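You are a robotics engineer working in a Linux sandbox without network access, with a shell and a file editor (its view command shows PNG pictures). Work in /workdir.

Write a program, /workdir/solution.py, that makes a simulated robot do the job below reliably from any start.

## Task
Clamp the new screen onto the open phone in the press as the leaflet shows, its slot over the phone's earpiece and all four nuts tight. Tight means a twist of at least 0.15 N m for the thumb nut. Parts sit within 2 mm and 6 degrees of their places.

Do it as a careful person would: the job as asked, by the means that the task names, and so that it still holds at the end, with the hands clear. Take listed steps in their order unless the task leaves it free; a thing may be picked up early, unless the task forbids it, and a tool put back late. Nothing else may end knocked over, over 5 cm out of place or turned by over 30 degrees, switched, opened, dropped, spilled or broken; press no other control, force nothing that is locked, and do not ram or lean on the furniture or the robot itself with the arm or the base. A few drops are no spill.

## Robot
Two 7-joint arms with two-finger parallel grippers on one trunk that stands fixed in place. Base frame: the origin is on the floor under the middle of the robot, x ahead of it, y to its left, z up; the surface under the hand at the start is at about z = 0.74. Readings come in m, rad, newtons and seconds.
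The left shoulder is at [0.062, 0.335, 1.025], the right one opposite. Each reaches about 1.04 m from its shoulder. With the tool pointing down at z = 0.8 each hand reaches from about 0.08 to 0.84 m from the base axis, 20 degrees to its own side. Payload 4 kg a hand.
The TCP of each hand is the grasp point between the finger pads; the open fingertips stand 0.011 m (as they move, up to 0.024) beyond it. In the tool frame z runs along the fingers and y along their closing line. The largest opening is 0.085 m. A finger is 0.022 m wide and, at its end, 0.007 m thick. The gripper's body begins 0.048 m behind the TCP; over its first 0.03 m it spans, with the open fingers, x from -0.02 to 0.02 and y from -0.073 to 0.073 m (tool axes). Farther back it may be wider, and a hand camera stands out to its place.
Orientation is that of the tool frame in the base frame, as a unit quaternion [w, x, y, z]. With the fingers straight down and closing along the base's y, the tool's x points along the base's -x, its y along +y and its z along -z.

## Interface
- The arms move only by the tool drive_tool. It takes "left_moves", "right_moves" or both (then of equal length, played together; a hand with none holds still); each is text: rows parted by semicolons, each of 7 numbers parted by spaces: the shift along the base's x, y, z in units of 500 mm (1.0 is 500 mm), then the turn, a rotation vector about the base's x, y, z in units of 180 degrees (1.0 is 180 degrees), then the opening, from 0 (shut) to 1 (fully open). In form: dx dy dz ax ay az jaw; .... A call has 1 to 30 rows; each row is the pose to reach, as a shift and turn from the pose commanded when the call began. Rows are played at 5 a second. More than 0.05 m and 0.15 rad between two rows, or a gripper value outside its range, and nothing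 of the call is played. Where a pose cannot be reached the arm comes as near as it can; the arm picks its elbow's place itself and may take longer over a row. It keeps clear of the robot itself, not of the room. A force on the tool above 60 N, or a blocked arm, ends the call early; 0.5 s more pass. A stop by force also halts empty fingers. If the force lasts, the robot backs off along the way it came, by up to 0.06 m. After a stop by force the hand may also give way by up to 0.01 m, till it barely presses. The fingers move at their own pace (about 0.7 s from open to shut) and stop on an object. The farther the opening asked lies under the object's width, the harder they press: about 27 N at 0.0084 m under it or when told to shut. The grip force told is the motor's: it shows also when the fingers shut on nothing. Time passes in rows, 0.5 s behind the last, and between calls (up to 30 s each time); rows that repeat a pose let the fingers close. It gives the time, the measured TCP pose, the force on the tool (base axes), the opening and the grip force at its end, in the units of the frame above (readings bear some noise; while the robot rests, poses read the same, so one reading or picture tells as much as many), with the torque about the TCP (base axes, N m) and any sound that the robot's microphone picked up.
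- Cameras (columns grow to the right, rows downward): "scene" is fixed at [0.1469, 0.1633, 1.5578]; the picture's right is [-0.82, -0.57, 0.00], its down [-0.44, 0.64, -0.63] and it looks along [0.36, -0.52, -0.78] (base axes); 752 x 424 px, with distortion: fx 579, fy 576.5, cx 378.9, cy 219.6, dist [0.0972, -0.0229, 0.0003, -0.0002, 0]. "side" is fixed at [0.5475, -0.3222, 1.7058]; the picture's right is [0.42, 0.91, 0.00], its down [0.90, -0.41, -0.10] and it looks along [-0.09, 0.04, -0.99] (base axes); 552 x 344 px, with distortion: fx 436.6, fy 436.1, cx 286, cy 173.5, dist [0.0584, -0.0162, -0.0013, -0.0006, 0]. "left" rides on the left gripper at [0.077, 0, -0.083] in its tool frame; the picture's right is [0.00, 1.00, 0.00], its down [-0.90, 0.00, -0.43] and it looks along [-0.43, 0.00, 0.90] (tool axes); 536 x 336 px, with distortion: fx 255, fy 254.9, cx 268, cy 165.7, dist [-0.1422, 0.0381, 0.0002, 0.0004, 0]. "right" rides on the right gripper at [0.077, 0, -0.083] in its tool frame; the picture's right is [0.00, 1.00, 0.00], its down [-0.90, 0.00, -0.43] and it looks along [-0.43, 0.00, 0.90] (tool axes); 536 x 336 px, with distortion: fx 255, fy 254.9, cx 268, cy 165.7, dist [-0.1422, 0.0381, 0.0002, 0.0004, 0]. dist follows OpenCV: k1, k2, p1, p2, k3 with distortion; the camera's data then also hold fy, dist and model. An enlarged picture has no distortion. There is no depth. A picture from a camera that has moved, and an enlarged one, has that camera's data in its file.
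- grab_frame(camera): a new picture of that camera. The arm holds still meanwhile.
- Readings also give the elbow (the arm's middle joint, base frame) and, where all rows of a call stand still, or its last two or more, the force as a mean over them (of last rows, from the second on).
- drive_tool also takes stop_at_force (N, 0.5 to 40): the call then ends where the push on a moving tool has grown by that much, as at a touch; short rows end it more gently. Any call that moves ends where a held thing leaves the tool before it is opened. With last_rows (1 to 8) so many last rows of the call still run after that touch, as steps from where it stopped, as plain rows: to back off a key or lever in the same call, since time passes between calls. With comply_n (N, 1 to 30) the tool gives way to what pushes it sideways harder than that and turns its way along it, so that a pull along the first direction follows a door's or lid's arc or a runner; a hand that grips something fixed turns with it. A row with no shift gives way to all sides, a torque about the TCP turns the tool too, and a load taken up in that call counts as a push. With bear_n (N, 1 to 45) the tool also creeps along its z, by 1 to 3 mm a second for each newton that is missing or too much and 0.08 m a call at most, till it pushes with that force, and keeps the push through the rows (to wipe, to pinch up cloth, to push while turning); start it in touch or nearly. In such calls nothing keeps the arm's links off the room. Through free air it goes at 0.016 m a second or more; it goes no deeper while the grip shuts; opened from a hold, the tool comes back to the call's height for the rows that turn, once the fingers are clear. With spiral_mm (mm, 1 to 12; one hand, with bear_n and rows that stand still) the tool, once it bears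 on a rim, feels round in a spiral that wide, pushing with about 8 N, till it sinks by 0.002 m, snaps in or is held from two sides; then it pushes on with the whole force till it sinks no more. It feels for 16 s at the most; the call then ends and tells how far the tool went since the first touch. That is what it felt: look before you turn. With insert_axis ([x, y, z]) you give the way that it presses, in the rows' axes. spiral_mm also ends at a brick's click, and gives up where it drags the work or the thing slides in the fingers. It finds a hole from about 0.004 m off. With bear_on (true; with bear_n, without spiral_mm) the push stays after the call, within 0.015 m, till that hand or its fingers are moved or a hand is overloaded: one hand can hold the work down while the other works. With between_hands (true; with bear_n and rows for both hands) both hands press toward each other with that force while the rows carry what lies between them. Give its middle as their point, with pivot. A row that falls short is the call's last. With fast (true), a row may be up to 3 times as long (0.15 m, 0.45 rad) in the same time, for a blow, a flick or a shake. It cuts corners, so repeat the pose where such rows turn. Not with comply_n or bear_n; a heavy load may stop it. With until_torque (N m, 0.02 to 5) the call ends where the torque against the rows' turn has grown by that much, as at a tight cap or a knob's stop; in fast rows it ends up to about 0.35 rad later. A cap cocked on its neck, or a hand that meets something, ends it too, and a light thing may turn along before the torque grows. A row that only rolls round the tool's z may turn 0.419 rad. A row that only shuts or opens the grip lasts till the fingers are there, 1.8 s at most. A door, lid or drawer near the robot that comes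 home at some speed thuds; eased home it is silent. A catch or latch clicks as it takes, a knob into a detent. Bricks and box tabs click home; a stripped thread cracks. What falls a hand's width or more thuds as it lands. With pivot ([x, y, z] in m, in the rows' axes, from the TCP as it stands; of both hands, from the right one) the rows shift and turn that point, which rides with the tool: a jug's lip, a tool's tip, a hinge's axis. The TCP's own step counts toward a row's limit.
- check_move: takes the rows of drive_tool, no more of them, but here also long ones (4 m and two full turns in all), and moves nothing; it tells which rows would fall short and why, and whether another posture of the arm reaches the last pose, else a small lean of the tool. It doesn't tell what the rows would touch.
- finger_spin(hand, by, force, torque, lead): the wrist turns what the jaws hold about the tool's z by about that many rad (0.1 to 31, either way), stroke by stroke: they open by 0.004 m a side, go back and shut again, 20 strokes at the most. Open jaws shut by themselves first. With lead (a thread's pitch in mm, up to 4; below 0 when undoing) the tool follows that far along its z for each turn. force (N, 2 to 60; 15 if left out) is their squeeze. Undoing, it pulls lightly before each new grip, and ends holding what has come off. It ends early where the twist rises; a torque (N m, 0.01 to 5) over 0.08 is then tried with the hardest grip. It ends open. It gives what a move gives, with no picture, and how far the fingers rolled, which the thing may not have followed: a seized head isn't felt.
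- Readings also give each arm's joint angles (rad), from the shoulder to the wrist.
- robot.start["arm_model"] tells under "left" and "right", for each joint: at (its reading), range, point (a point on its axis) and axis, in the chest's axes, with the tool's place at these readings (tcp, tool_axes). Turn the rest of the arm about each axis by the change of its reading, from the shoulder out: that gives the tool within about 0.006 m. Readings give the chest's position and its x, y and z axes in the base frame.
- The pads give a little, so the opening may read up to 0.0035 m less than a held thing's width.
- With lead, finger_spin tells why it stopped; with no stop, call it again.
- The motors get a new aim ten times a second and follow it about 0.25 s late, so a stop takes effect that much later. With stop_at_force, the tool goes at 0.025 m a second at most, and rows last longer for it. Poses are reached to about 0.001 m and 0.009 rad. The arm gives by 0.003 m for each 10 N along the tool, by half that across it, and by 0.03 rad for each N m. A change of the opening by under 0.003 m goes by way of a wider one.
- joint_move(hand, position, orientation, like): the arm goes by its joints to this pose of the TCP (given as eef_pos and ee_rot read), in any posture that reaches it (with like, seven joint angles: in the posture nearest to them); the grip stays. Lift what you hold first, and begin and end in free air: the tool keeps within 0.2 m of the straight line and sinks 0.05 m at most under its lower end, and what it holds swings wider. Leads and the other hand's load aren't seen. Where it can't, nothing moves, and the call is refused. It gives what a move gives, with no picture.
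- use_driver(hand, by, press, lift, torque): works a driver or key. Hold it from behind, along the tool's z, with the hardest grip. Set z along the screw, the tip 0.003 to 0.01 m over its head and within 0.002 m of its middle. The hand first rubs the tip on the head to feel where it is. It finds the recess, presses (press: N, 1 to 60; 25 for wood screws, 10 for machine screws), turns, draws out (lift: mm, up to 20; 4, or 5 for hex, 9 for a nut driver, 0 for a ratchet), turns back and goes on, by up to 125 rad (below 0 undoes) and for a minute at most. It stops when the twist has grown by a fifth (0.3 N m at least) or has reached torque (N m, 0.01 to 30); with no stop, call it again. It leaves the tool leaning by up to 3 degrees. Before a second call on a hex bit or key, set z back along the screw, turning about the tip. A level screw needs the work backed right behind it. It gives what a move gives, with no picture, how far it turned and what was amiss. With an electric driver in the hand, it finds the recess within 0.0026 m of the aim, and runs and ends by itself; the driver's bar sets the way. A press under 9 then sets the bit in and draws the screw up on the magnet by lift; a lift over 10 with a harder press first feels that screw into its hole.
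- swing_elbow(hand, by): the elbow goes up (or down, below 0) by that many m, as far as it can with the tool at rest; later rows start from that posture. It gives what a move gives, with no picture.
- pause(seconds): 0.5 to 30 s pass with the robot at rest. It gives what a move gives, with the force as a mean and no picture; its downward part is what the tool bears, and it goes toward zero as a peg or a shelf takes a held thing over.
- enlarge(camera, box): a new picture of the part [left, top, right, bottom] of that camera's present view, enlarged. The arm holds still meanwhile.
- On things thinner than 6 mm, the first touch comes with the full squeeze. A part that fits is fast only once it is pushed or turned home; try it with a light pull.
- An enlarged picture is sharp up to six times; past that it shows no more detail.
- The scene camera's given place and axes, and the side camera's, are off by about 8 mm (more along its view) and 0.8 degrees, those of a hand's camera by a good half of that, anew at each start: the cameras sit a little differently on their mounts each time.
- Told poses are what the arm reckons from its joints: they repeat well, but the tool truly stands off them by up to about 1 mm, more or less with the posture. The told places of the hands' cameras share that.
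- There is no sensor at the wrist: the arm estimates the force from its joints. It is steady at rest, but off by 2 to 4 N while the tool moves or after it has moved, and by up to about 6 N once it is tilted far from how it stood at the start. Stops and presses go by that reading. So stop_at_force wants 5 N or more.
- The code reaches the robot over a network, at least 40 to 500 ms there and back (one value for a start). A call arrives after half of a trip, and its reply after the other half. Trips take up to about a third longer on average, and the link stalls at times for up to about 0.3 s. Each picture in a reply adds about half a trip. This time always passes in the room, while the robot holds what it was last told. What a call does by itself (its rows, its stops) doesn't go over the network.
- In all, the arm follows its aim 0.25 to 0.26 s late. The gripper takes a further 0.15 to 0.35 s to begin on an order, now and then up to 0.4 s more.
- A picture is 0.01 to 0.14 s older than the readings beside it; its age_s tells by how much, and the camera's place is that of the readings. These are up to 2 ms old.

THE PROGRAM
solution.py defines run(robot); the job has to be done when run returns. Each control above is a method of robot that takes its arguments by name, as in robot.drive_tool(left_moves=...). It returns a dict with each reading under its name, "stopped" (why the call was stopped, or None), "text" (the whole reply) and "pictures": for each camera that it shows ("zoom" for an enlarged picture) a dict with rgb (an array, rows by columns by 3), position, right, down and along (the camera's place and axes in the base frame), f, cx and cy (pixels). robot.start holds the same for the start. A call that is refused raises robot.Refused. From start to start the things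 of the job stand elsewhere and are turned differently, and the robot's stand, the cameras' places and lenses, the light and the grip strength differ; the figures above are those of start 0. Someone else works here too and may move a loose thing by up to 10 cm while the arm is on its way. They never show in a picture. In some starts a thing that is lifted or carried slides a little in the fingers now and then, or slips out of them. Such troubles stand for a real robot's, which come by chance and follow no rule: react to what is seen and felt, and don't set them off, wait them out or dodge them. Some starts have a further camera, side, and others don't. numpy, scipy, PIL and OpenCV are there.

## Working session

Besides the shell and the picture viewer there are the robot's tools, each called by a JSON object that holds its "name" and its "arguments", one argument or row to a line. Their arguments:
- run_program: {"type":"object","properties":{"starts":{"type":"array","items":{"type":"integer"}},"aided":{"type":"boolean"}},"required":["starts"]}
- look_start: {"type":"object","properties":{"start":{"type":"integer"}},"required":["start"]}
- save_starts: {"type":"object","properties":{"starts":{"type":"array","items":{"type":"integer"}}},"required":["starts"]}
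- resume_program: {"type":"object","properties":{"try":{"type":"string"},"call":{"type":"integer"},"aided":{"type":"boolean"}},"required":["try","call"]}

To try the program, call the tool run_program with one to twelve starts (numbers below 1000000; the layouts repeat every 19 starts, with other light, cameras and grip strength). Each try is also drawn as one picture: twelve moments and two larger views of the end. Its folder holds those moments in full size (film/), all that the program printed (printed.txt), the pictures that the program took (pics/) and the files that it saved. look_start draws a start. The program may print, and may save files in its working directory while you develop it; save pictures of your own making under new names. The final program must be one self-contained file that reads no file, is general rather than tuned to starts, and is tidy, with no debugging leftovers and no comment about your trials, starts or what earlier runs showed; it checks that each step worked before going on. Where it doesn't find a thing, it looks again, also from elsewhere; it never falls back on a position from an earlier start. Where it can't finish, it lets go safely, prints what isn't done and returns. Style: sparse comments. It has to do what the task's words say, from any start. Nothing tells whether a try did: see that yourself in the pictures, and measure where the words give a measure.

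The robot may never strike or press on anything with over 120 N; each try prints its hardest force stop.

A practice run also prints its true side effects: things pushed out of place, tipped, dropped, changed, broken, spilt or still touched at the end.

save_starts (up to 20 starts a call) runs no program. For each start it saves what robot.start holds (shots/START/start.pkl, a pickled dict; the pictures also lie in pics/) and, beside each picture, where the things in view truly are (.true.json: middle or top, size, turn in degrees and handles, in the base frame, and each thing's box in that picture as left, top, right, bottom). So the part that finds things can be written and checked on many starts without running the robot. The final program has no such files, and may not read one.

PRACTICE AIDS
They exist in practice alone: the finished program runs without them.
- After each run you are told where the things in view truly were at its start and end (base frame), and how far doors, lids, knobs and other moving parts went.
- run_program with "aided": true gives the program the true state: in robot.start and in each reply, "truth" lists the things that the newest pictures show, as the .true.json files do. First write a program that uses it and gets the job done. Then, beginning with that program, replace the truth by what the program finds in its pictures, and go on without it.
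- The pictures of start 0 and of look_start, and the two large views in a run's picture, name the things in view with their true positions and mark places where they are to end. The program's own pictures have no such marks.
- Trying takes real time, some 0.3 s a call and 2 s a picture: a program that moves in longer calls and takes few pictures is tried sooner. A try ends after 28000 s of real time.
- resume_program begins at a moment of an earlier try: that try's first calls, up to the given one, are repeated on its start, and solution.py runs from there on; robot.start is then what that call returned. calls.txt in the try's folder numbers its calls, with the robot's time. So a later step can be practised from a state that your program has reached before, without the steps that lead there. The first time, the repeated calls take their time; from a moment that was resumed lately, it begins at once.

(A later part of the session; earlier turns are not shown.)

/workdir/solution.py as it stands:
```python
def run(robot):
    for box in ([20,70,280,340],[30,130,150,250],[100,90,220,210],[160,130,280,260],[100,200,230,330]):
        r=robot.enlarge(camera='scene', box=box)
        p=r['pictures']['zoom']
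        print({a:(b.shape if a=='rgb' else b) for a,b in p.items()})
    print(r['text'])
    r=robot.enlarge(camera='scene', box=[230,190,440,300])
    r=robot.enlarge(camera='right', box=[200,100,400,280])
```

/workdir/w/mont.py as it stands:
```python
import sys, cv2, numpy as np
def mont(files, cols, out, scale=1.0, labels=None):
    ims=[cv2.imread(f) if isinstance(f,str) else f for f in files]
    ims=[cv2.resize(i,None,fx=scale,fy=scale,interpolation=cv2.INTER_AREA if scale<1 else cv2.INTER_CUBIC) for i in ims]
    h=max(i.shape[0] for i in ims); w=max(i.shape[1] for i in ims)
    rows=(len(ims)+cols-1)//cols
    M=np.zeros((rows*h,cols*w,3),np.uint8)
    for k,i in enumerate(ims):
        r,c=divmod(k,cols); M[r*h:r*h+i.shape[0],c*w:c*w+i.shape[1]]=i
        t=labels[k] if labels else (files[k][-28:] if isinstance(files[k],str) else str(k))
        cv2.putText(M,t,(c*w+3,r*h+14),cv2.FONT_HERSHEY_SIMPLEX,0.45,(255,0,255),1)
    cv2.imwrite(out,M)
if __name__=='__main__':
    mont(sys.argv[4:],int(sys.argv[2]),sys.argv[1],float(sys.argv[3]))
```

{"name": "run_program", "arguments": {
  "starts": [9]
}}

```text
start 9: the program ran to its end; ended at 1 s after 7 calls; force stops 0; side effects: none; picture: runs/002_start9/film.png
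truly, at the start (base frame, m): press pad middle [0.459, -0.447, 0.755], turned -88.0 degrees; open phone middle [0.505, -0.057, 0.746], turned 72.0 degrees; new screen middle [0.611, -0.447, 0.754], turned -92.0 degrees; pressure bar middle [0.637, -0.174, 0.748], turned 87.0 degrees; pressure bar middle [0.441, -0.291, 0.748], turned -126.0 degrees; thumb nut middle [0.46, -0.156, 0.749], turned 69.0 degrees; thumb nut middle [0.4, -0.145, 0.749], turned -169.0 degrees; thumb nut middle [0.368, -0.353, 0.747], turned -16.0 degrees; thumb nut middle [0.553, -0.165, 0.749], turned 174.0 degrees; yellow patch lead middle [0.488, 0.025, 0.742]; white patch lead middle [0.489, 0.133, 0.742]; yellow usb plug middle [0.607, 0.003, 0.744], turned -90.0 degrees; long parts mat middle [0.535, -0.447, 0.747], turned -90.0 degrees; yellow barrel plug middle [0.608, 0.047, 0.745], turned -90.0 degrees; white usb plug middle [0.607, 0.111, 0.744], turned -90.0 degrees; blue patch lead middle [0.488, 0.241, 0.743]
truly, at the end (base frame, m): press pad middle [0.459, -0.447, 0.755], turned -88.0 degrees; open phone middle [0.505, -0.057, 0.746], turned 72.0 degrees; new screen middle [0.611, -0.447, 0.754], turned -92.0 degrees; pressure bar middle [0.637, -0.174, 0.748], turned 87.0 degrees; pressure bar middle [0.441, -0.291, 0.748], turned -126.0 degrees; thumb nut middle [0.46, -0.156, 0.749], turned 69.0 degrees; thumb nut middle [0.4, -0.145, 0.749], turned -169.0 degrees; thumb nut middle [0.368, -0.353, 0.747], turned -16.0 degrees; thumb nut middle [0.553, -0.165, 0.749], turned 174.0 degrees; yellow patch lead middle [0.488, 0.025, 0.742]; white patch lead middle [0.489, 0.133, 0.742]; yellow usb plug middle [0.607, 0.003, 0.744], turned -90.0 degrees; long parts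 mat middle [0.535, -0.447, 0.747], turned -90.0 degrees; yellow barrel plug middle [0.608, 0.047, 0.745], turned -90.0 degrees; white usb plug middle [0.607, 0.111, 0.744], turned -90.0 degrees; blue patch lead middle [0.488, 0.241, 0.743]
{'position': array([0.3006, 0.4702, 1.3221]), 'right': array([-0.9864, -0.1646,  0.    ]), 'down': array([-0.0864,  0.5178, -0.8511]), 'along': array([ 0.1401, -0.8395, -0.525 ]), 'f': 849.7, 'cx': 607.2, 'cy': 232.7, 'age_s': 0.064, 'rgb': (421, 752, 3)}
{'position': array([0.3006, 0.4702, 1.3221]), 'right': array([-0.9864, -0.1646,  0.    ]), 'down': array([-0.0864,  0.5178, -0.8511]), 'along': array([ 0.1401, -0.8395, -0.525 ]), 'f': 1928.8, 'cx': 1374.3, 'cy': 313.9, 'age_s': 0.087, 'rgb': (421, 752, 3)}
{'position': array([0.3006, 0.4702, 1.3221]), 'right': array([-0.9864, -0.1646,  0.    ]), 'down': array([-0.0864,  0.5178, -0.8511]), 'along': array([ 0.1401, -0.8395, -0.525 ]), 'f': 1918.2, 'cx': 1134.5, 'cy': 453.9, 'age_s': 0.111, 'rgb': (421, 752, 3)}
{'position': array([0.3006, 0.4702, 1.3221]), 'right': array([-0.9864, -0.1646,  0.    ]), 'down': array([-0.0864,  0.5178, -0.8511]), 'along': array([ 0.1401, -0.8395, -0.525 ]), 'f': 1756.8, 'cx': 883.9, 'cy': 289.6, 'age_s': 0.077, 'rgb': (421, 752, 3)}
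{'position': array([0.3006, 0.4702, 1.3221]), 'right': array([-0.9864, -0.1646,  0.    ]), 'down': array([-0.0864,  0.5178, -0.8511]), 'along': array([ 0.1401, -0.8395, -0.525 ]), 'f': 1766.9, 'cx': 1059.0, 'cy': 63.5, 'age_s': 0.11, 'rgb': (421, 752, 3)}
3.25 times; it has an f, cx and cy of its own
```

```bash
cd /workdir; ls -R runs/002_start9; cat runs/002_start9/calls.txt; python3 w/mont.py w/a.png 2 1.0 runs/002_start9/pics/00[1-7]*.png
```

```text
runs/002_start9:
calls.txt
film
film.png
pics
printed.txt
solution.py

runs/002_start9/film:
00_0s.png
01_0s.png
02_0s.png
03_0s.png
04_0s.png
05_0s.png
06_1s.png
07_1s.png
08_1s.png
09_1s.png
10_1s.png
11_1s.png

runs/002_start9/pics:
000_left.json
000_left.png
000_right.json
000_right.png
000_scene.json
000_scene.png
000_side.json
000_side.png
001_zoom.json
001_zoom.png
002_zoom.json
002_zoom.png
003_zoom.json
003_zoom.png
004_zoom.json
004_zoom.png
005_zoom.json
005_zoom.png
006_zoom.json
006_zoom.png
007_zoom.json
007_zoom.png
1 0.1 s enlarge
2 0.2 s enlarge
3 0.2 s enlarge
4 0.3 s enlarge
5 0.5 s enlarge
6 0.6 s enlarge
7 0.7 s enlarge
```

View /workdir/w/a.png

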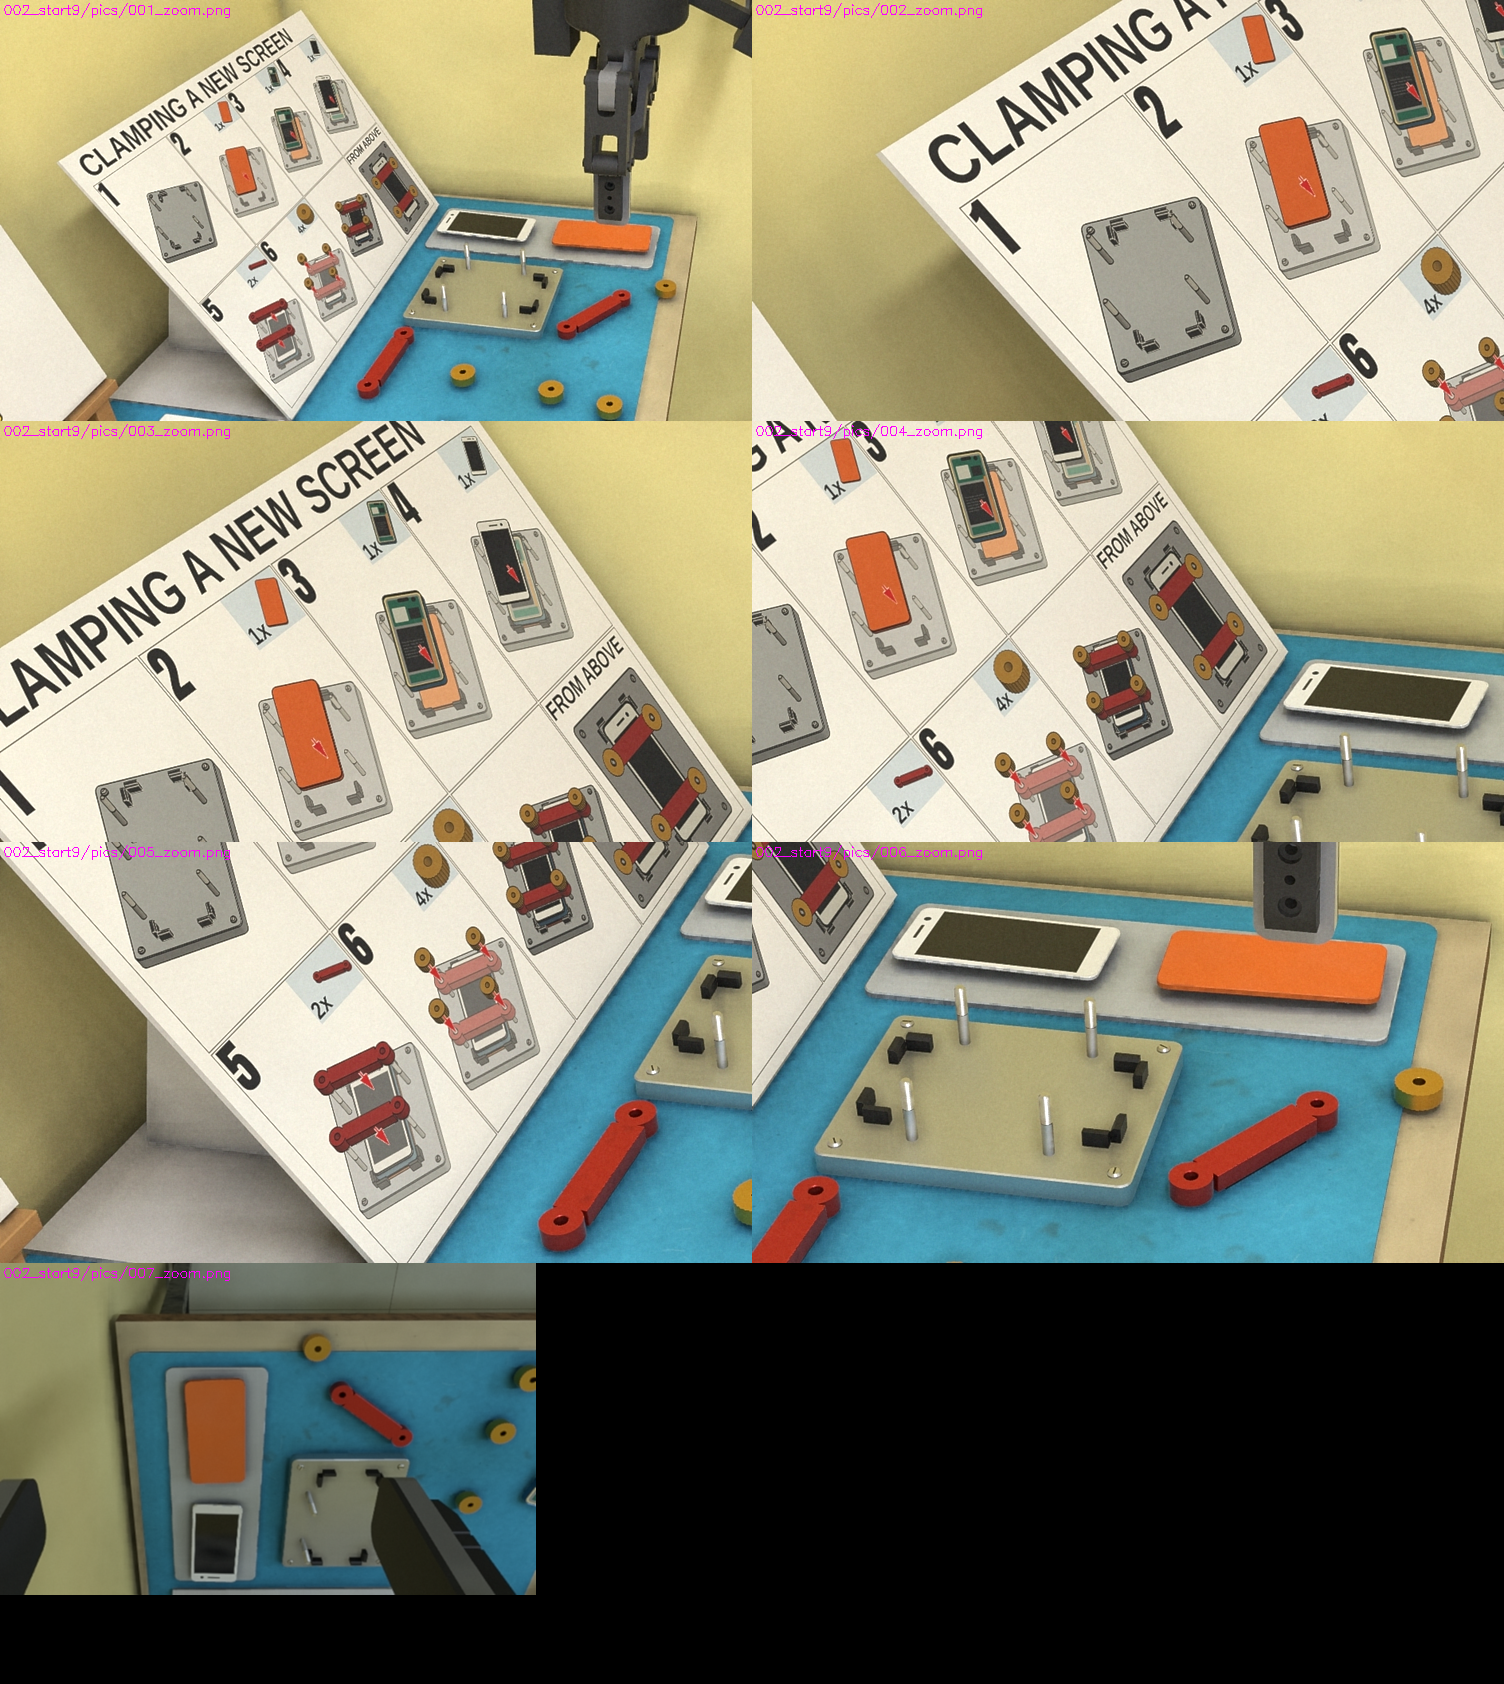

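{"name": "look_start", "arguments": {
  "start": 8
}}

```text
t: 0.0
left_eef_pos: [0.4788, 0.4992, 1.0038]
left_ee_rot: [0.0, 0.0, 1.0, 0.0]
left_contact_force: [0.0, 0.0, 0.0]
left_wrist_torque: [0.0, 0.0, 0.0]
left_opening: 0.0852
left_grasp_force: 0.1
left_joint angles: [0.098, 0.426, 0.721, 1.548, -0.29, 1.276, -2.478]
left_elbow: [0.2381, 0.3201, 1.4058]
right_eef_pos: [0.3729, -0.0499, 1.0538]
right_ee_rot: [0.0, 0.0, 1.0, 0.0]
right_contact_force: [0.0, 0.0, 0.0]
right_wrist_torque: [0.0, 0.0, 0.0]
right_opening: 0.0852
right_grasp_force: 0.1
right_joint angles: [0.611, 0.278, -0.157, 1.51, 0.044, 1.358, 2.37]
right_elbow: [0.157, -0.269, 1.43]
chest position: [0.0, 0.0001, 1.0248]
chest axes: [[1.0, 0.0, 0.0], [0.0, 1.0, 0.0], [0.0, 0.0, 1.0]]
pictures: runs/003_start8/pics/000_scene.png, runs/003_start8/pics/000_right.png, runs/003_start8/pics/000_left.png, runs/003_start8/pics/000_side.png
```

```bash
cd /workdir; python3 - <<'EOF'
import json,pickle,glob,numpy as np
np.set_printoptions(precision=3,suppress=True,linewidth=200)
for s in range(19):
    d=pickle.load(open(f'/workdir/shots/{s}/start.pkl','rb'))
    m=d['arm_model']
    print(s,'L',np.array(m['left']['point'][1]),np.array(d['left_joint angles']),np.array(d['left_elbow']),'R',np.array(m['right']['point'][1]),np.array(d['right_joint angles']),np.array(d['right_elbow']))
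for s in range(19):
    d=pickle.load(open(f'/workdir/shots/{s}/start.pkl','rb'))
    print(s,[(c,p['rgb'].shape[:2],p['f'],p['position'].round(2).tolist()) for c,p in d['pictures'].items() if c in('scene','side')],d['pictures']['right']['f'],d['pictures']['right']['rgb'].shape,d['pictures']['right']['dist'], d['right_opening'])
EOF
```

```text
0 L [0.062 0.335 0.   ] [ 0.454  0.696 -0.314  0.81   0.201  1.656  2.461] [0.304 0.217 1.349] R [ 0.055 -0.329  0.   ] [-1.772 -0.545 -1.066  1.84  -0.471  1.585 -2.375] [ 0.096 -0.11   1.382]
1 L [0.063 0.335 0.   ] [ 0.532  0.435 -0.421  1.489  0.182  1.258  2.168] [0.213 0.247 1.408] R [ 0.057 -0.334  0.   ] [-0.607 -0.049 -0.11   2.019 -0.007  1.171 -2.641] [ 0.04  -0.322  1.445]
2 L [0.063 0.335 0.   ] [ 0.572  0.752 -0.162  0.675  0.112  1.719  2.466] [0.304 0.179 1.333] R [ 0.06  -0.335  0.   ] [-0.017  0.148  0.546  1.861 -0.082  1.154 -2.546] [ 0.126 -0.337  1.44 ]
3 L [0.065 0.333 0.   ] [ 0.979  0.44   0.171  1.299 -0.073  1.408  2.328] [0.165 0.183 1.405] R [ 0.062 -0.335  0.   ] [ 0.365  0.195  0.911  1.81  -0.164  1.216 -2.546] [ 0.144 -0.306  1.437]
4 L [0.063 0.335 0.   ] [ 0.588  0.424 -0.346  1.461  0.145  1.283  2.194] [0.205 0.24  1.409] R [ 0.055 -0.329  0.   ] [-1.721 -0.508 -0.979  1.845 -0.414  1.597 -2.347] [ 0.083 -0.122  1.39 ]
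5 L [0.06  0.335 0.   ] [-0.012  0.464  0.634  1.45  -0.278  1.318 -2.475] [0.251 0.339 1.399] R [ 0.055 -0.329  0.   ] [-1.787 -0.527 -1.176  1.99  -0.492  1.395 -2.381] [ 0.098 -0.116  1.385]
6 L [0.062 0.335 0.   ] [ 0.421  0.635 -0.255  0.836  0.15   1.684  2.531] [0.289 0.234 1.364] R [ 0.062 -0.335  0.   ] [ 0.457  0.503  1.101  1.4   -0.447  1.503 -2.522] [ 0.251 -0.246  1.391]
7 L [0.064 0.334 0.   ] [ 0.752  0.365 -0.101  1.239  0.037  1.538  2.295] [0.173 0.232 1.418] R [ 0.063 -0.334  0.   ] [ 0.682  0.353  1.304  1.546 -0.34   1.501 -2.513] [ 0.183 -0.243  1.418]
8 L [0.06  0.335 0.   ] [ 0.098  0.426  0.721  1.548 -0.29   1.276 -2.478] [0.238 0.32  1.406] R [ 0.063 -0.334  0.   ] [ 0.611  0.278 -0.157  1.51   0.044  1.358  2.37 ] [ 0.157 -0.269  1.43 ]
9 L [0.064 0.333 0.   ] [ 0.944  0.419  0.134  1.278 -0.054  1.449  2.327] [0.165 0.194 1.409] R [ 0.056 -0.333  0.   ] [-0.918 -0.089 -0.375  1.895 -0.033  1.328 -2.588] [ 0.031 -0.302  1.444]
10 L [0.064 0.333 0.   ] [ 0.904  0.421  0.07   1.299 -0.028  1.421  2.307] [0.17  0.198 1.409] R [ 0.055 -0.329  0.   ] [-1.782 -0.539 -1.08   2.004 -0.475  1.429 -2.3  ] [ 0.098 -0.112  1.383]
11 L [0.064 0.334 0.   ] [ 0.812  0.634  0.065  0.775 -0.038  1.733  2.377] [0.236 0.153 1.364] R [ 0.055 -0.331  0.   ] [-1.449 -0.387 -0.785  1.848 -0.271  1.578 -2.44 ] [ 0.033 -0.169  1.413]
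12 L [0.064 0.334 0.   ] [ 0.855  0.623  0.171  0.852 -0.099  1.674  2.416] [0.226 0.147 1.366] R [ 0.055 -0.329  0.   ] [-1.796 -0.531 -1.14   2.046 -0.489  1.363 -2.316] [ 0.1   -0.116  1.385]
13 L [0.064 0.334 0.   ] [ 0.827  0.649  0.047  0.89  -0.03   1.604  2.351] [0.236 0.146 1.36 ] R [ 0.061 -0.335  0.   ] [ 0.161  0.091  0.583  1.744 -0.052  1.323 -2.709] [ 0.102 -0.33   1.444]
14 L [0.065 0.333 0.   ] [ 0.981  0.445  0.178  1.361 -0.079  1.342  2.339] [0.166 0.182 1.404] R [ 0.055 -0.331  0.   ] [-1.367 -0.372 -0.712  1.969 -0.241  1.464 -2.424] [ 0.021 -0.178  1.415]
15 L [0.063 0.334 0.   ] [ 0.689  0.316 -0.089  1.518  0.028  1.309  2.361] [0.164 0.252 1.425] R [ 0.062 -0.335  0.   ] [ 0.436  0.356  0.927  1.635 -0.297  1.299 -2.601] [ 0.201 -0.273  1.417]
16 L [0.064 0.334 0.   ] [ 0.808  0.63   0.037  0.958 -0.021  1.555  2.363] [0.235 0.154 1.365] R [ 0.061 -0.335  0.   ] [ 0.127  0.443  0.826  1.321 -0.321  1.51  -2.473] [ 0.244 -0.314  1.403]
17 L [0.064 0.334 0.   ] [ 0.761  0.377 -0.044  1.532  0.017  1.23   2.335] [0.176 0.227 1.416] R [ 0.063 -0.334  0.   ] [ 0.681  0.59   1.433  1.58  -0.586  1.485 -2.36 ] [ 0.253 -0.188  1.371]
18 L [0.062 0.335 0.   ] [ 0.386  0.665 -0.38   0.866  0.23   1.644  2.466] [0.301 0.238 1.357] R [ 0.055 -0.33   0.   ] [-1.672 -0.469 -0.995  1.936 -0.391  1.484 -2.37 ] [ 0.072 -0.135  1.398]
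0 [('scene', (424, 752), 579.0, [0.15, 0.16, 1.56]), ('side', (344, 552), 436.6, [0.55, -0.32, 1.71])] 255.0 (336, 536, 3) [-0.142  0.038  0.     0.     0.   ] 0.0852
1 [('scene', (424, 752), 529.3, [0.78, 0.12, 1.6]), ('side', (344, 552), 418.4, [0.17, -0.3, 1.71])] 255.0 (336, 536, 3) [-0.142  0.038  0.     0.     0.   ] 0.0853
2 [('scene', (424, 752), 579.0, [-0.1, 0.26, 1.39]), ('side', (344, 552), 467.7, [0.02, -0.05, 2.04])] 255.0 (336, 536, 3) [-0.142  0.038  0.     0.     0.   ] 0.0852
3 [('scene', (424, 752), 541.8, [0.73, 0.3, 1.41]), ('side', (344, 552), 467.7, [0.16, -0.2, 1.69])] 255.0 (336, 536, 3) [-0.142  0.038  0.     0.     0.   ] 0.0851
4 [('scene', (424, 752), 533.6, [0.35, 0.22, 1.56]), ('side', (344, 552), 467.7, [0.61, -0.28, 2.08])] 255.0 (336, 536, 3) [-0.142  0.038  0.     0.     0.   ] 0.0853
5 [('scene', (424, 752), 523.1, [0.85, 0.69, 1.6]), ('side', (344, 552), 467.7, [0.33, -0.09, 1.9])] 255.0 (336, 536, 3) [-0.142  0.038  0.     0.     0.   ] 0.0852
6 [('scene', (424, 752), 579.0, [0.09, 0.29, 1.39]), ('side', (344, 552), 333.2, [0.57, -0.24, 1.72])] 255.0 (336, 536, 3) [-0.142  0.038  0.     0.     0.   ] 0.0852
7 [('scene', (424, 752), 579.0, [0.08, 0.64, 1.58]), ('side', (344, 552), 467.7, [0.25, -0.09, 1.68])] 255.0 (336, 536, 3) [-0.142  0.038  0.     0.     0.   ] 0.0851
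8 [('scene', (424, 752), 579.0, [-0.3, 0.81, 1.51]), ('side', (344, 552), 444.6, [0.34, 0.1, 1.74])] 255.0 (336, 536, 3) [-0.142  0.038  0.     0.     0.   ] 0.0852
9 [('scene', (424, 752), 542.9, [0.3, 0.47, 1.32]), ('side', (344, 552), 383.4, [0.11, -0.18, 1.69])] 255.0 (336, 536, 3) [-0.142  0.038  0.     0.     0.   ] 0.0851
10 [('scene', (424, 752), 579.0, [0.62, 0.45, 1.83]), ('side', (344, 552), 464.4, [0.25, -0.16, 1.71])] 255.0 (336, 536, 3) [-0.142  0.038  0.     0.     0.   ] 0.0852
11 [('scene', (424, 752), 579.0, [0.3, 0.36, 1.46]), ('side', (344, 552), 387.4, [0.31, -0.32, 1.71])] 255.0 (336, 536, 3) [-0.142  0.038  0.     0.     0.   ] 0.0852
12 [('scene', (424, 752), 564.4, [0.21, 0.43, 1.39]), ('side', (344, 552), 385.2, [0.67, -0.26, 1.68])] 255.0 (336, 536, 3) [-0.142  0.038  0.     0.     0.   ] 0.0853
13 [('scene', (424, 752), 579.0, [0.63, 0.45, 1.76]), ('side', (344, 552), 434.7, [0.22, -0.12, 1.69])] 255.0 (336, 536, 3) [-0.142  0.038  0.     0.     0.   ] 0.0852
14 [('scene', (424, 752), 579.0, [-0.22, 0.45, 1.62]), ('side', (344, 552), 344.8, [0.16, -0.17, 1.71])] 255.0 (336, 536, 3) [-0.142  0.038  0.     0.     0.   ] 0.0852
15 [('scene', (424, 752), 579.0, [0.41, 0.45, 1.36]), ('side', (344, 552), 467.7, [0.38, -0.36, 1.68])] 255.0 (336, 536, 3) [-0.142  0.038  0.     0.     0.   ] 0.0853
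16 [('scene', (424, 752), 579.0, [-0.22, 0.36, 1.56]), ('side', (344, 552), 467.7, [0.28, -0.14, 1.69])] 255.0 (336, 536, 3) [-0.142  0.038  0.     0.     0.   ] 0.0853
17 [('scene', (424, 752), 538.6, [0.34, 0.38, 1.42]), ('side', (344, 552), 467.7, [0.55, -0.26, 1.71])] 255.0 (336, 536, 3) [-0.142  0.038  0.     0.     0.   ] 0.0853
18 [('scene', (424, 752), 579.0, [-0.04, 0.28, 1.41]), ('side', (344, 552), 467.7, [0.31, -0.28, 1.73])] 255.0 (336, 536, 3) [-0.142  0.038  0.     0.     0.   ] 0.0853
```

```bash
cd /workdir; python3 w/mont.py w/a.png 2 1.2 runs/003_start8/pics/000_*.png
```

```text
(no output)
```

View /workdir/w/a.png

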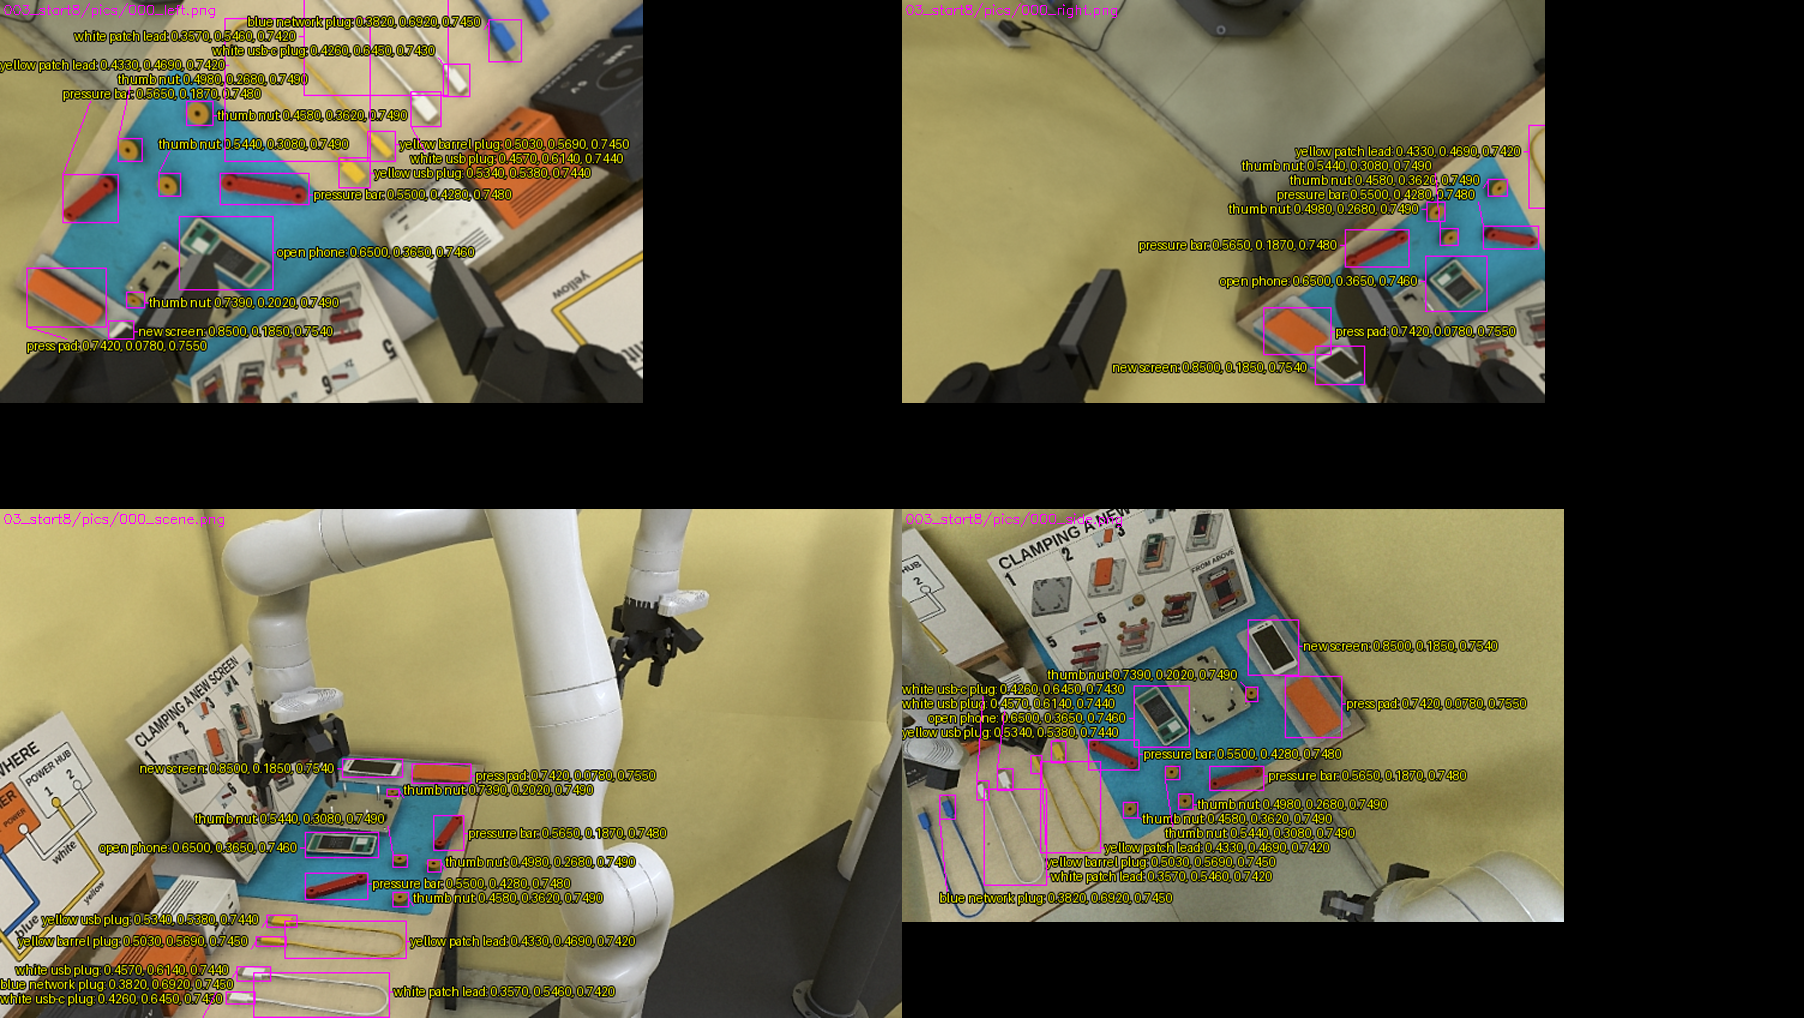

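```bash
cd /workdir; cat > w/base0.py <<'EOF'
import numpy as np, time, pickle
from scipy.spatial.transform import Rotation as Rot
np.set_printoptions(precision=4,suppress=True,linewidth=200)
DOWN=np.diag([-1.,1,-1])
def Rz(a): return Rot.from_rotvec([0,0,a]).as_matrix()
def Ry(a): return Rot.from_rotvec([0,a,0]).as_matrix()
def q2R(q): return Rot.from_quat([q[1],q[2],q[3],q[0]]).as_matrix()
class Arm:
    def __init__(s,robot,hand):
        s.r=robot; s.h=hand; s.last=robot.start
        s.p=np.array(robot.start[hand+'_eef_pos']); s.R=q2R(robot.start[hand+'_ee_rot']); s.jaw=1.0
    def g(s,k): return s.last[s.h+'_'+k]
    def go(s,p=None,R=None,jaw=None,step=0.045,hold=0,quiet=False,**kw):
        p=s.p if p is None else np.array(p,float); R=s.R if R is None else R
        if jaw is not None: s.jaw=jaw
        d=p-s.p; w=Rot.from_matrix(R@s.R.T).as_rotvec()
        n=int(max(1,np.ceil(np.linalg.norm(d)/step),np.ceil(np.linalg.norm(w)/0.14)))
        rows=[np.r_[d*k/n/0.5,w*k/n/np.pi,s.jaw] for k in list(range(1,n+1))+[n]*hold]
        t=time.time()
        s.last=s.r.drive_tool(**{s.h+'_moves':';'.join(' '.join('%.6f'%v for v in r) for r in rows)},**kw)
        s.p=p; s.R=R
        if s.last['stopped']:
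            s.p=np.array(s.g('eef_pos'))
        if not quiet: s.show()
        return s.last
    def show(s):
        print('t',s.last['t'],'err',(np.array(s.g('eef_pos'))-s.p)*1000,Rot.from_matrix(q2R(s.g('ee_rot'))@s.R.T).as_rotvec(),'pos',s.g('eef_pos'),'F',s.g('contact_force'),'op',s.g('opening'),s.g('grasp_force'),'q',s.g('joint angles'),'el',s.g('elbow'),s.last['stopped'])
EOF
cat w/base0.py > solution.py; cat >> solution.py <<'EOF'
def run(robot):
    a=Arm(robot,'right')
    r=a.go([0.55,-0.32,0.92],DOWN)
    print(r['text']); print(list(r.keys()), list(r['pictures']))
    t=time.time()
    r=robot.grab_frame(camera='right'); print(time.time()-t, r['text'], list(r.keys()))
    r=robot.enlarge(camera='right', box=[134,84,402,252]);print(time.time()-t)
    a.go([0.56,-0.32,0.83],DOWN,hold=2)
    r=robot.grab_frame(camera='right')
    for b in ([0,0,268,168],[268,0,536,168],[0,168,268,336],[268,168,536,336],[134,84,402,252]):
        r=robot.enlarge(camera='right', box=b)
    a.go([0.56,-0.32,0.83],DOWN,jaw=0,hold=4)
    r=robot.grab_frame(camera='right')
    a.go([0.60,-0.32,0.90],DOWN,jaw=1,hold=4)
    r=robot.grab_frame(camera='right')
    a.go([0.58,-0.32,1.0],Ry(-0.5)@DOWN,jaw=1,hold=1)
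    r=robot.grab_frame(camera='right')
    for b in ([134,168,402,336],[134,84,402,252]):
        r=robot.enlarge(camera='right', box=b)
EOF
```

```text
(no output)
```

{"name": "run_program", "arguments": {
  "starts": [9]
}}

```text
start 9: the program ran to its end; ended at 13 s after 18 calls; force stops 0; side effects: none; picture: runs/004_start9/film.png
truly, at the start (base frame, m): press pad middle [0.459, -0.447, 0.755], turned -88.0 degrees; open phone middle [0.505, -0.057, 0.746], turned 72.0 degrees; new screen middle [0.611, -0.447, 0.754], turned -92.0 degrees; pressure bar middle [0.637, -0.174, 0.748], turned 87.0 degrees; pressure bar middle [0.441, -0.291, 0.748], turned -126.0 degrees; thumb nut middle [0.46, -0.156, 0.749], turned 69.0 degrees; thumb nut middle [0.4, -0.145, 0.749], turned -169.0 degrees; thumb nut middle [0.368, -0.353, 0.747], turned -16.0 degrees; thumb nut middle [0.553, -0.165, 0.749], turned 174.0 degrees; yellow patch lead middle [0.488, 0.025, 0.742]; white patch lead middle [0.489, 0.133, 0.742]; yellow usb plug middle [0.607, 0.003, 0.744], turned -90.0 degrees; long parts mat middle [0.535, -0.447, 0.747], turned -90.0 degrees; yellow barrel plug middle [0.608, 0.047, 0.745], turned -90.0 degrees; white usb plug middle [0.607, 0.111, 0.744], turned -90.0 degrees; blue patch lead middle [0.488, 0.241, 0.743]
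truly, at the end (base frame, m): press pad middle [0.459, -0.447, 0.755], turned -88.0 degrees; open phone middle [0.505, -0.057, 0.746], turned 72.0 degrees; new screen middle [0.611, -0.447, 0.754], turned -92.0 degrees; pressure bar middle [0.637, -0.174, 0.748], turned 87.0 degrees; pressure bar middle [0.441, -0.291, 0.748], turned -126.0 degrees; thumb nut middle [0.46, -0.156, 0.749], turned 69.0 degrees; thumb nut middle [0.4, -0.145, 0.749], turned -169.0 degrees; thumb nut middle [0.368, -0.353, 0.747], turned -16.0 degrees; thumb nut middle [0.553, -0.165, 0.749], turned 174.0 degrees; leaflet middle [0.791, -0.29, 0.875], turned -90.0 degrees; long parts mat middle [0.535, -0.447, 0.747], turned -90.0 degrees; yellow patch lead middle [0.488, 0.025, 0.742]; white patch lead middle [0.489, 0.133, 0.742]; yellow usb plug middle [0.607, 0.003, 0.744], turned -90.0 degrees; yellow barrel plug middle [0.608, 0.047, 0.745], turned -90.0 degrees; white usb plug middle [0.607, 0.111, 0.744], turned -90.0 degrees
t 3.2 err [-0.4 -0.4  0.1] [0.    0.    0.002] pos [0.5496, -0.3204, 0.9201] F [-0.8, -0.8, 1.2] op 0.0851 0.0 q [0.143, 0.541, 0.197, 1.555, -0.117, 1.056, -3.056] el [0.277, -0.3041, 1.3849] None
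t: 3.2
left_eef_pos: [0.3742, -0.0372, 1.0608]
left_ee_rot: [0.0, 0.0, 1.0, 0.0]
left_contact_force: [1.3, -0.3, -0.8]
left_wrist_torque: [0.08, 0.26, 0.09]
left_opening: 0.0851
left_grasp_force: 0.1
left_joint angles: [0.944, 0.417, 0.134, 1.279, -0.054, 1.449, 2.327]
left_elbow: [0.1649, 0.1941, 1.4091]
right_eef_pos: [0.5496, -0.3204, 0.9201]
right_ee_rot: [0.0, -0.001, 1.0, 0.0]
right_contact_force: [-0.8, -0.8, 1.2]
right_wrist_torque: [0.06, -0.25, -0.24]
right_opening: 0.0851
right_grasp_force: 0.0
right_joint angles: [0.143, 0.541, 0.197, 1.555, -0.117, 1.056, -3.056]
right_elbow: [0.277, -0.3041, 1.3849]
right joints allow a turn about the tool's z of: [0.524, -6.283]
chest position: [-0.0003, 0.0, 1.0251]
chest axes: [[1.0, 0.0, 0.0], [0.0, 1.0, 0.0], [0.0, 0.0, 1.0]]
['stopped', 'text', 't', 'left_eef_pos', 'left_ee_rot', 'left_contact_force', 'left_wrist_torque', 'left_opening', 'left_grasp_force', 'left_joint angles', 'left_elbow', 'right_eef_pos', 'right_ee_rot', 'right_contact_force', 'right_wrist_torque', 'right_opening', 'right_grasp_force', 'right_joint angles', 'right_elbow', "right joints allow a turn about the tool's z of", 'chest position', 'chest axes', 'pictures'] []
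1.2147819995880127 taken ['stopped', 'text', 'taken', 'pictures']
2.473299503326416
t 4.9 err [-0.4 -0.7  0.2] [ 0.    -0.002  0.002] pos [0.5596, -0.3207, 0.8302] F [1.0, -1.1, 1.5] op 0.0851 0.0 q [0.279, 0.709, 0.424, 1.634, -0.358, 0.874, -2.855] el [0.327, -0.2591, 1.3419] None
t 8.9 err [0.2 0.4 0.4] [ 0.    -0.002  0.002] pos [0.5602, -0.3196, 0.8304] F [1.0, -1.4, 0.2] op 0.0 33.5 q [0.283, 0.71, 0.424, 1.63, -0.358, 0.878, -2.857] el [0.327, -0.2591, 1.3419] None
t 10.8 err [0.1 0.  0. ] [-0.002  0.     0.   ] pos [0.6001, -0.32, 0.9] F [-0.7, 1.1, 0.5] op 0.0851 0.1 q [0.279, 0.696, 0.466, 1.395, -0.323, 1.127, -2.909] el [0.3231, -0.261, 1.346] None
t 12.4 err [-0.3  0.4  0.4] [ 0.0034 -0.0011  0.0029] pos [0.5797, -0.3196, 1.0004] F [0.8, -0.6, 0.2] op 0.0851 0.0 q [0.442, 0.257, 0.524, 1.88, -0.284, 0.553, -2.897] el [0.1617, -0.2891, 1.4311] None
```

```bash
cd /workdir; ls runs/004_start9/pics/*.png | tr '\n' ' '; python3 w/mont.py w/a.png 3 1.15 $(ls runs/004_start9/pics/*.png | grep -v 000_)
```

```text
runs/004_start9/pics/000_left.png runs/004_start9/pics/000_right.png runs/004_start9/pics/000_scene.png runs/004_start9/pics/000_side.png runs/004_start9/pics/002_right.png runs/004_start9/pics/003_zoom.png runs/004_start9/pics/005_right.png runs/004_start9/pics/006_zoom.png runs/004_start9/pics/008_zoom.png runs/004_start9/pics/009_zoom.png runs/004_start9/pics/010_zoom.png runs/004_start9/pics/011_zoom.png runs/004_start9/pics/013_right.png runs/004_start9/pics/016_right.png runs/004_start9/pics/018_right.png runs/004_start9/pics/019_zoom.png runs/004_start9/pics/020_zoom.png 
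```

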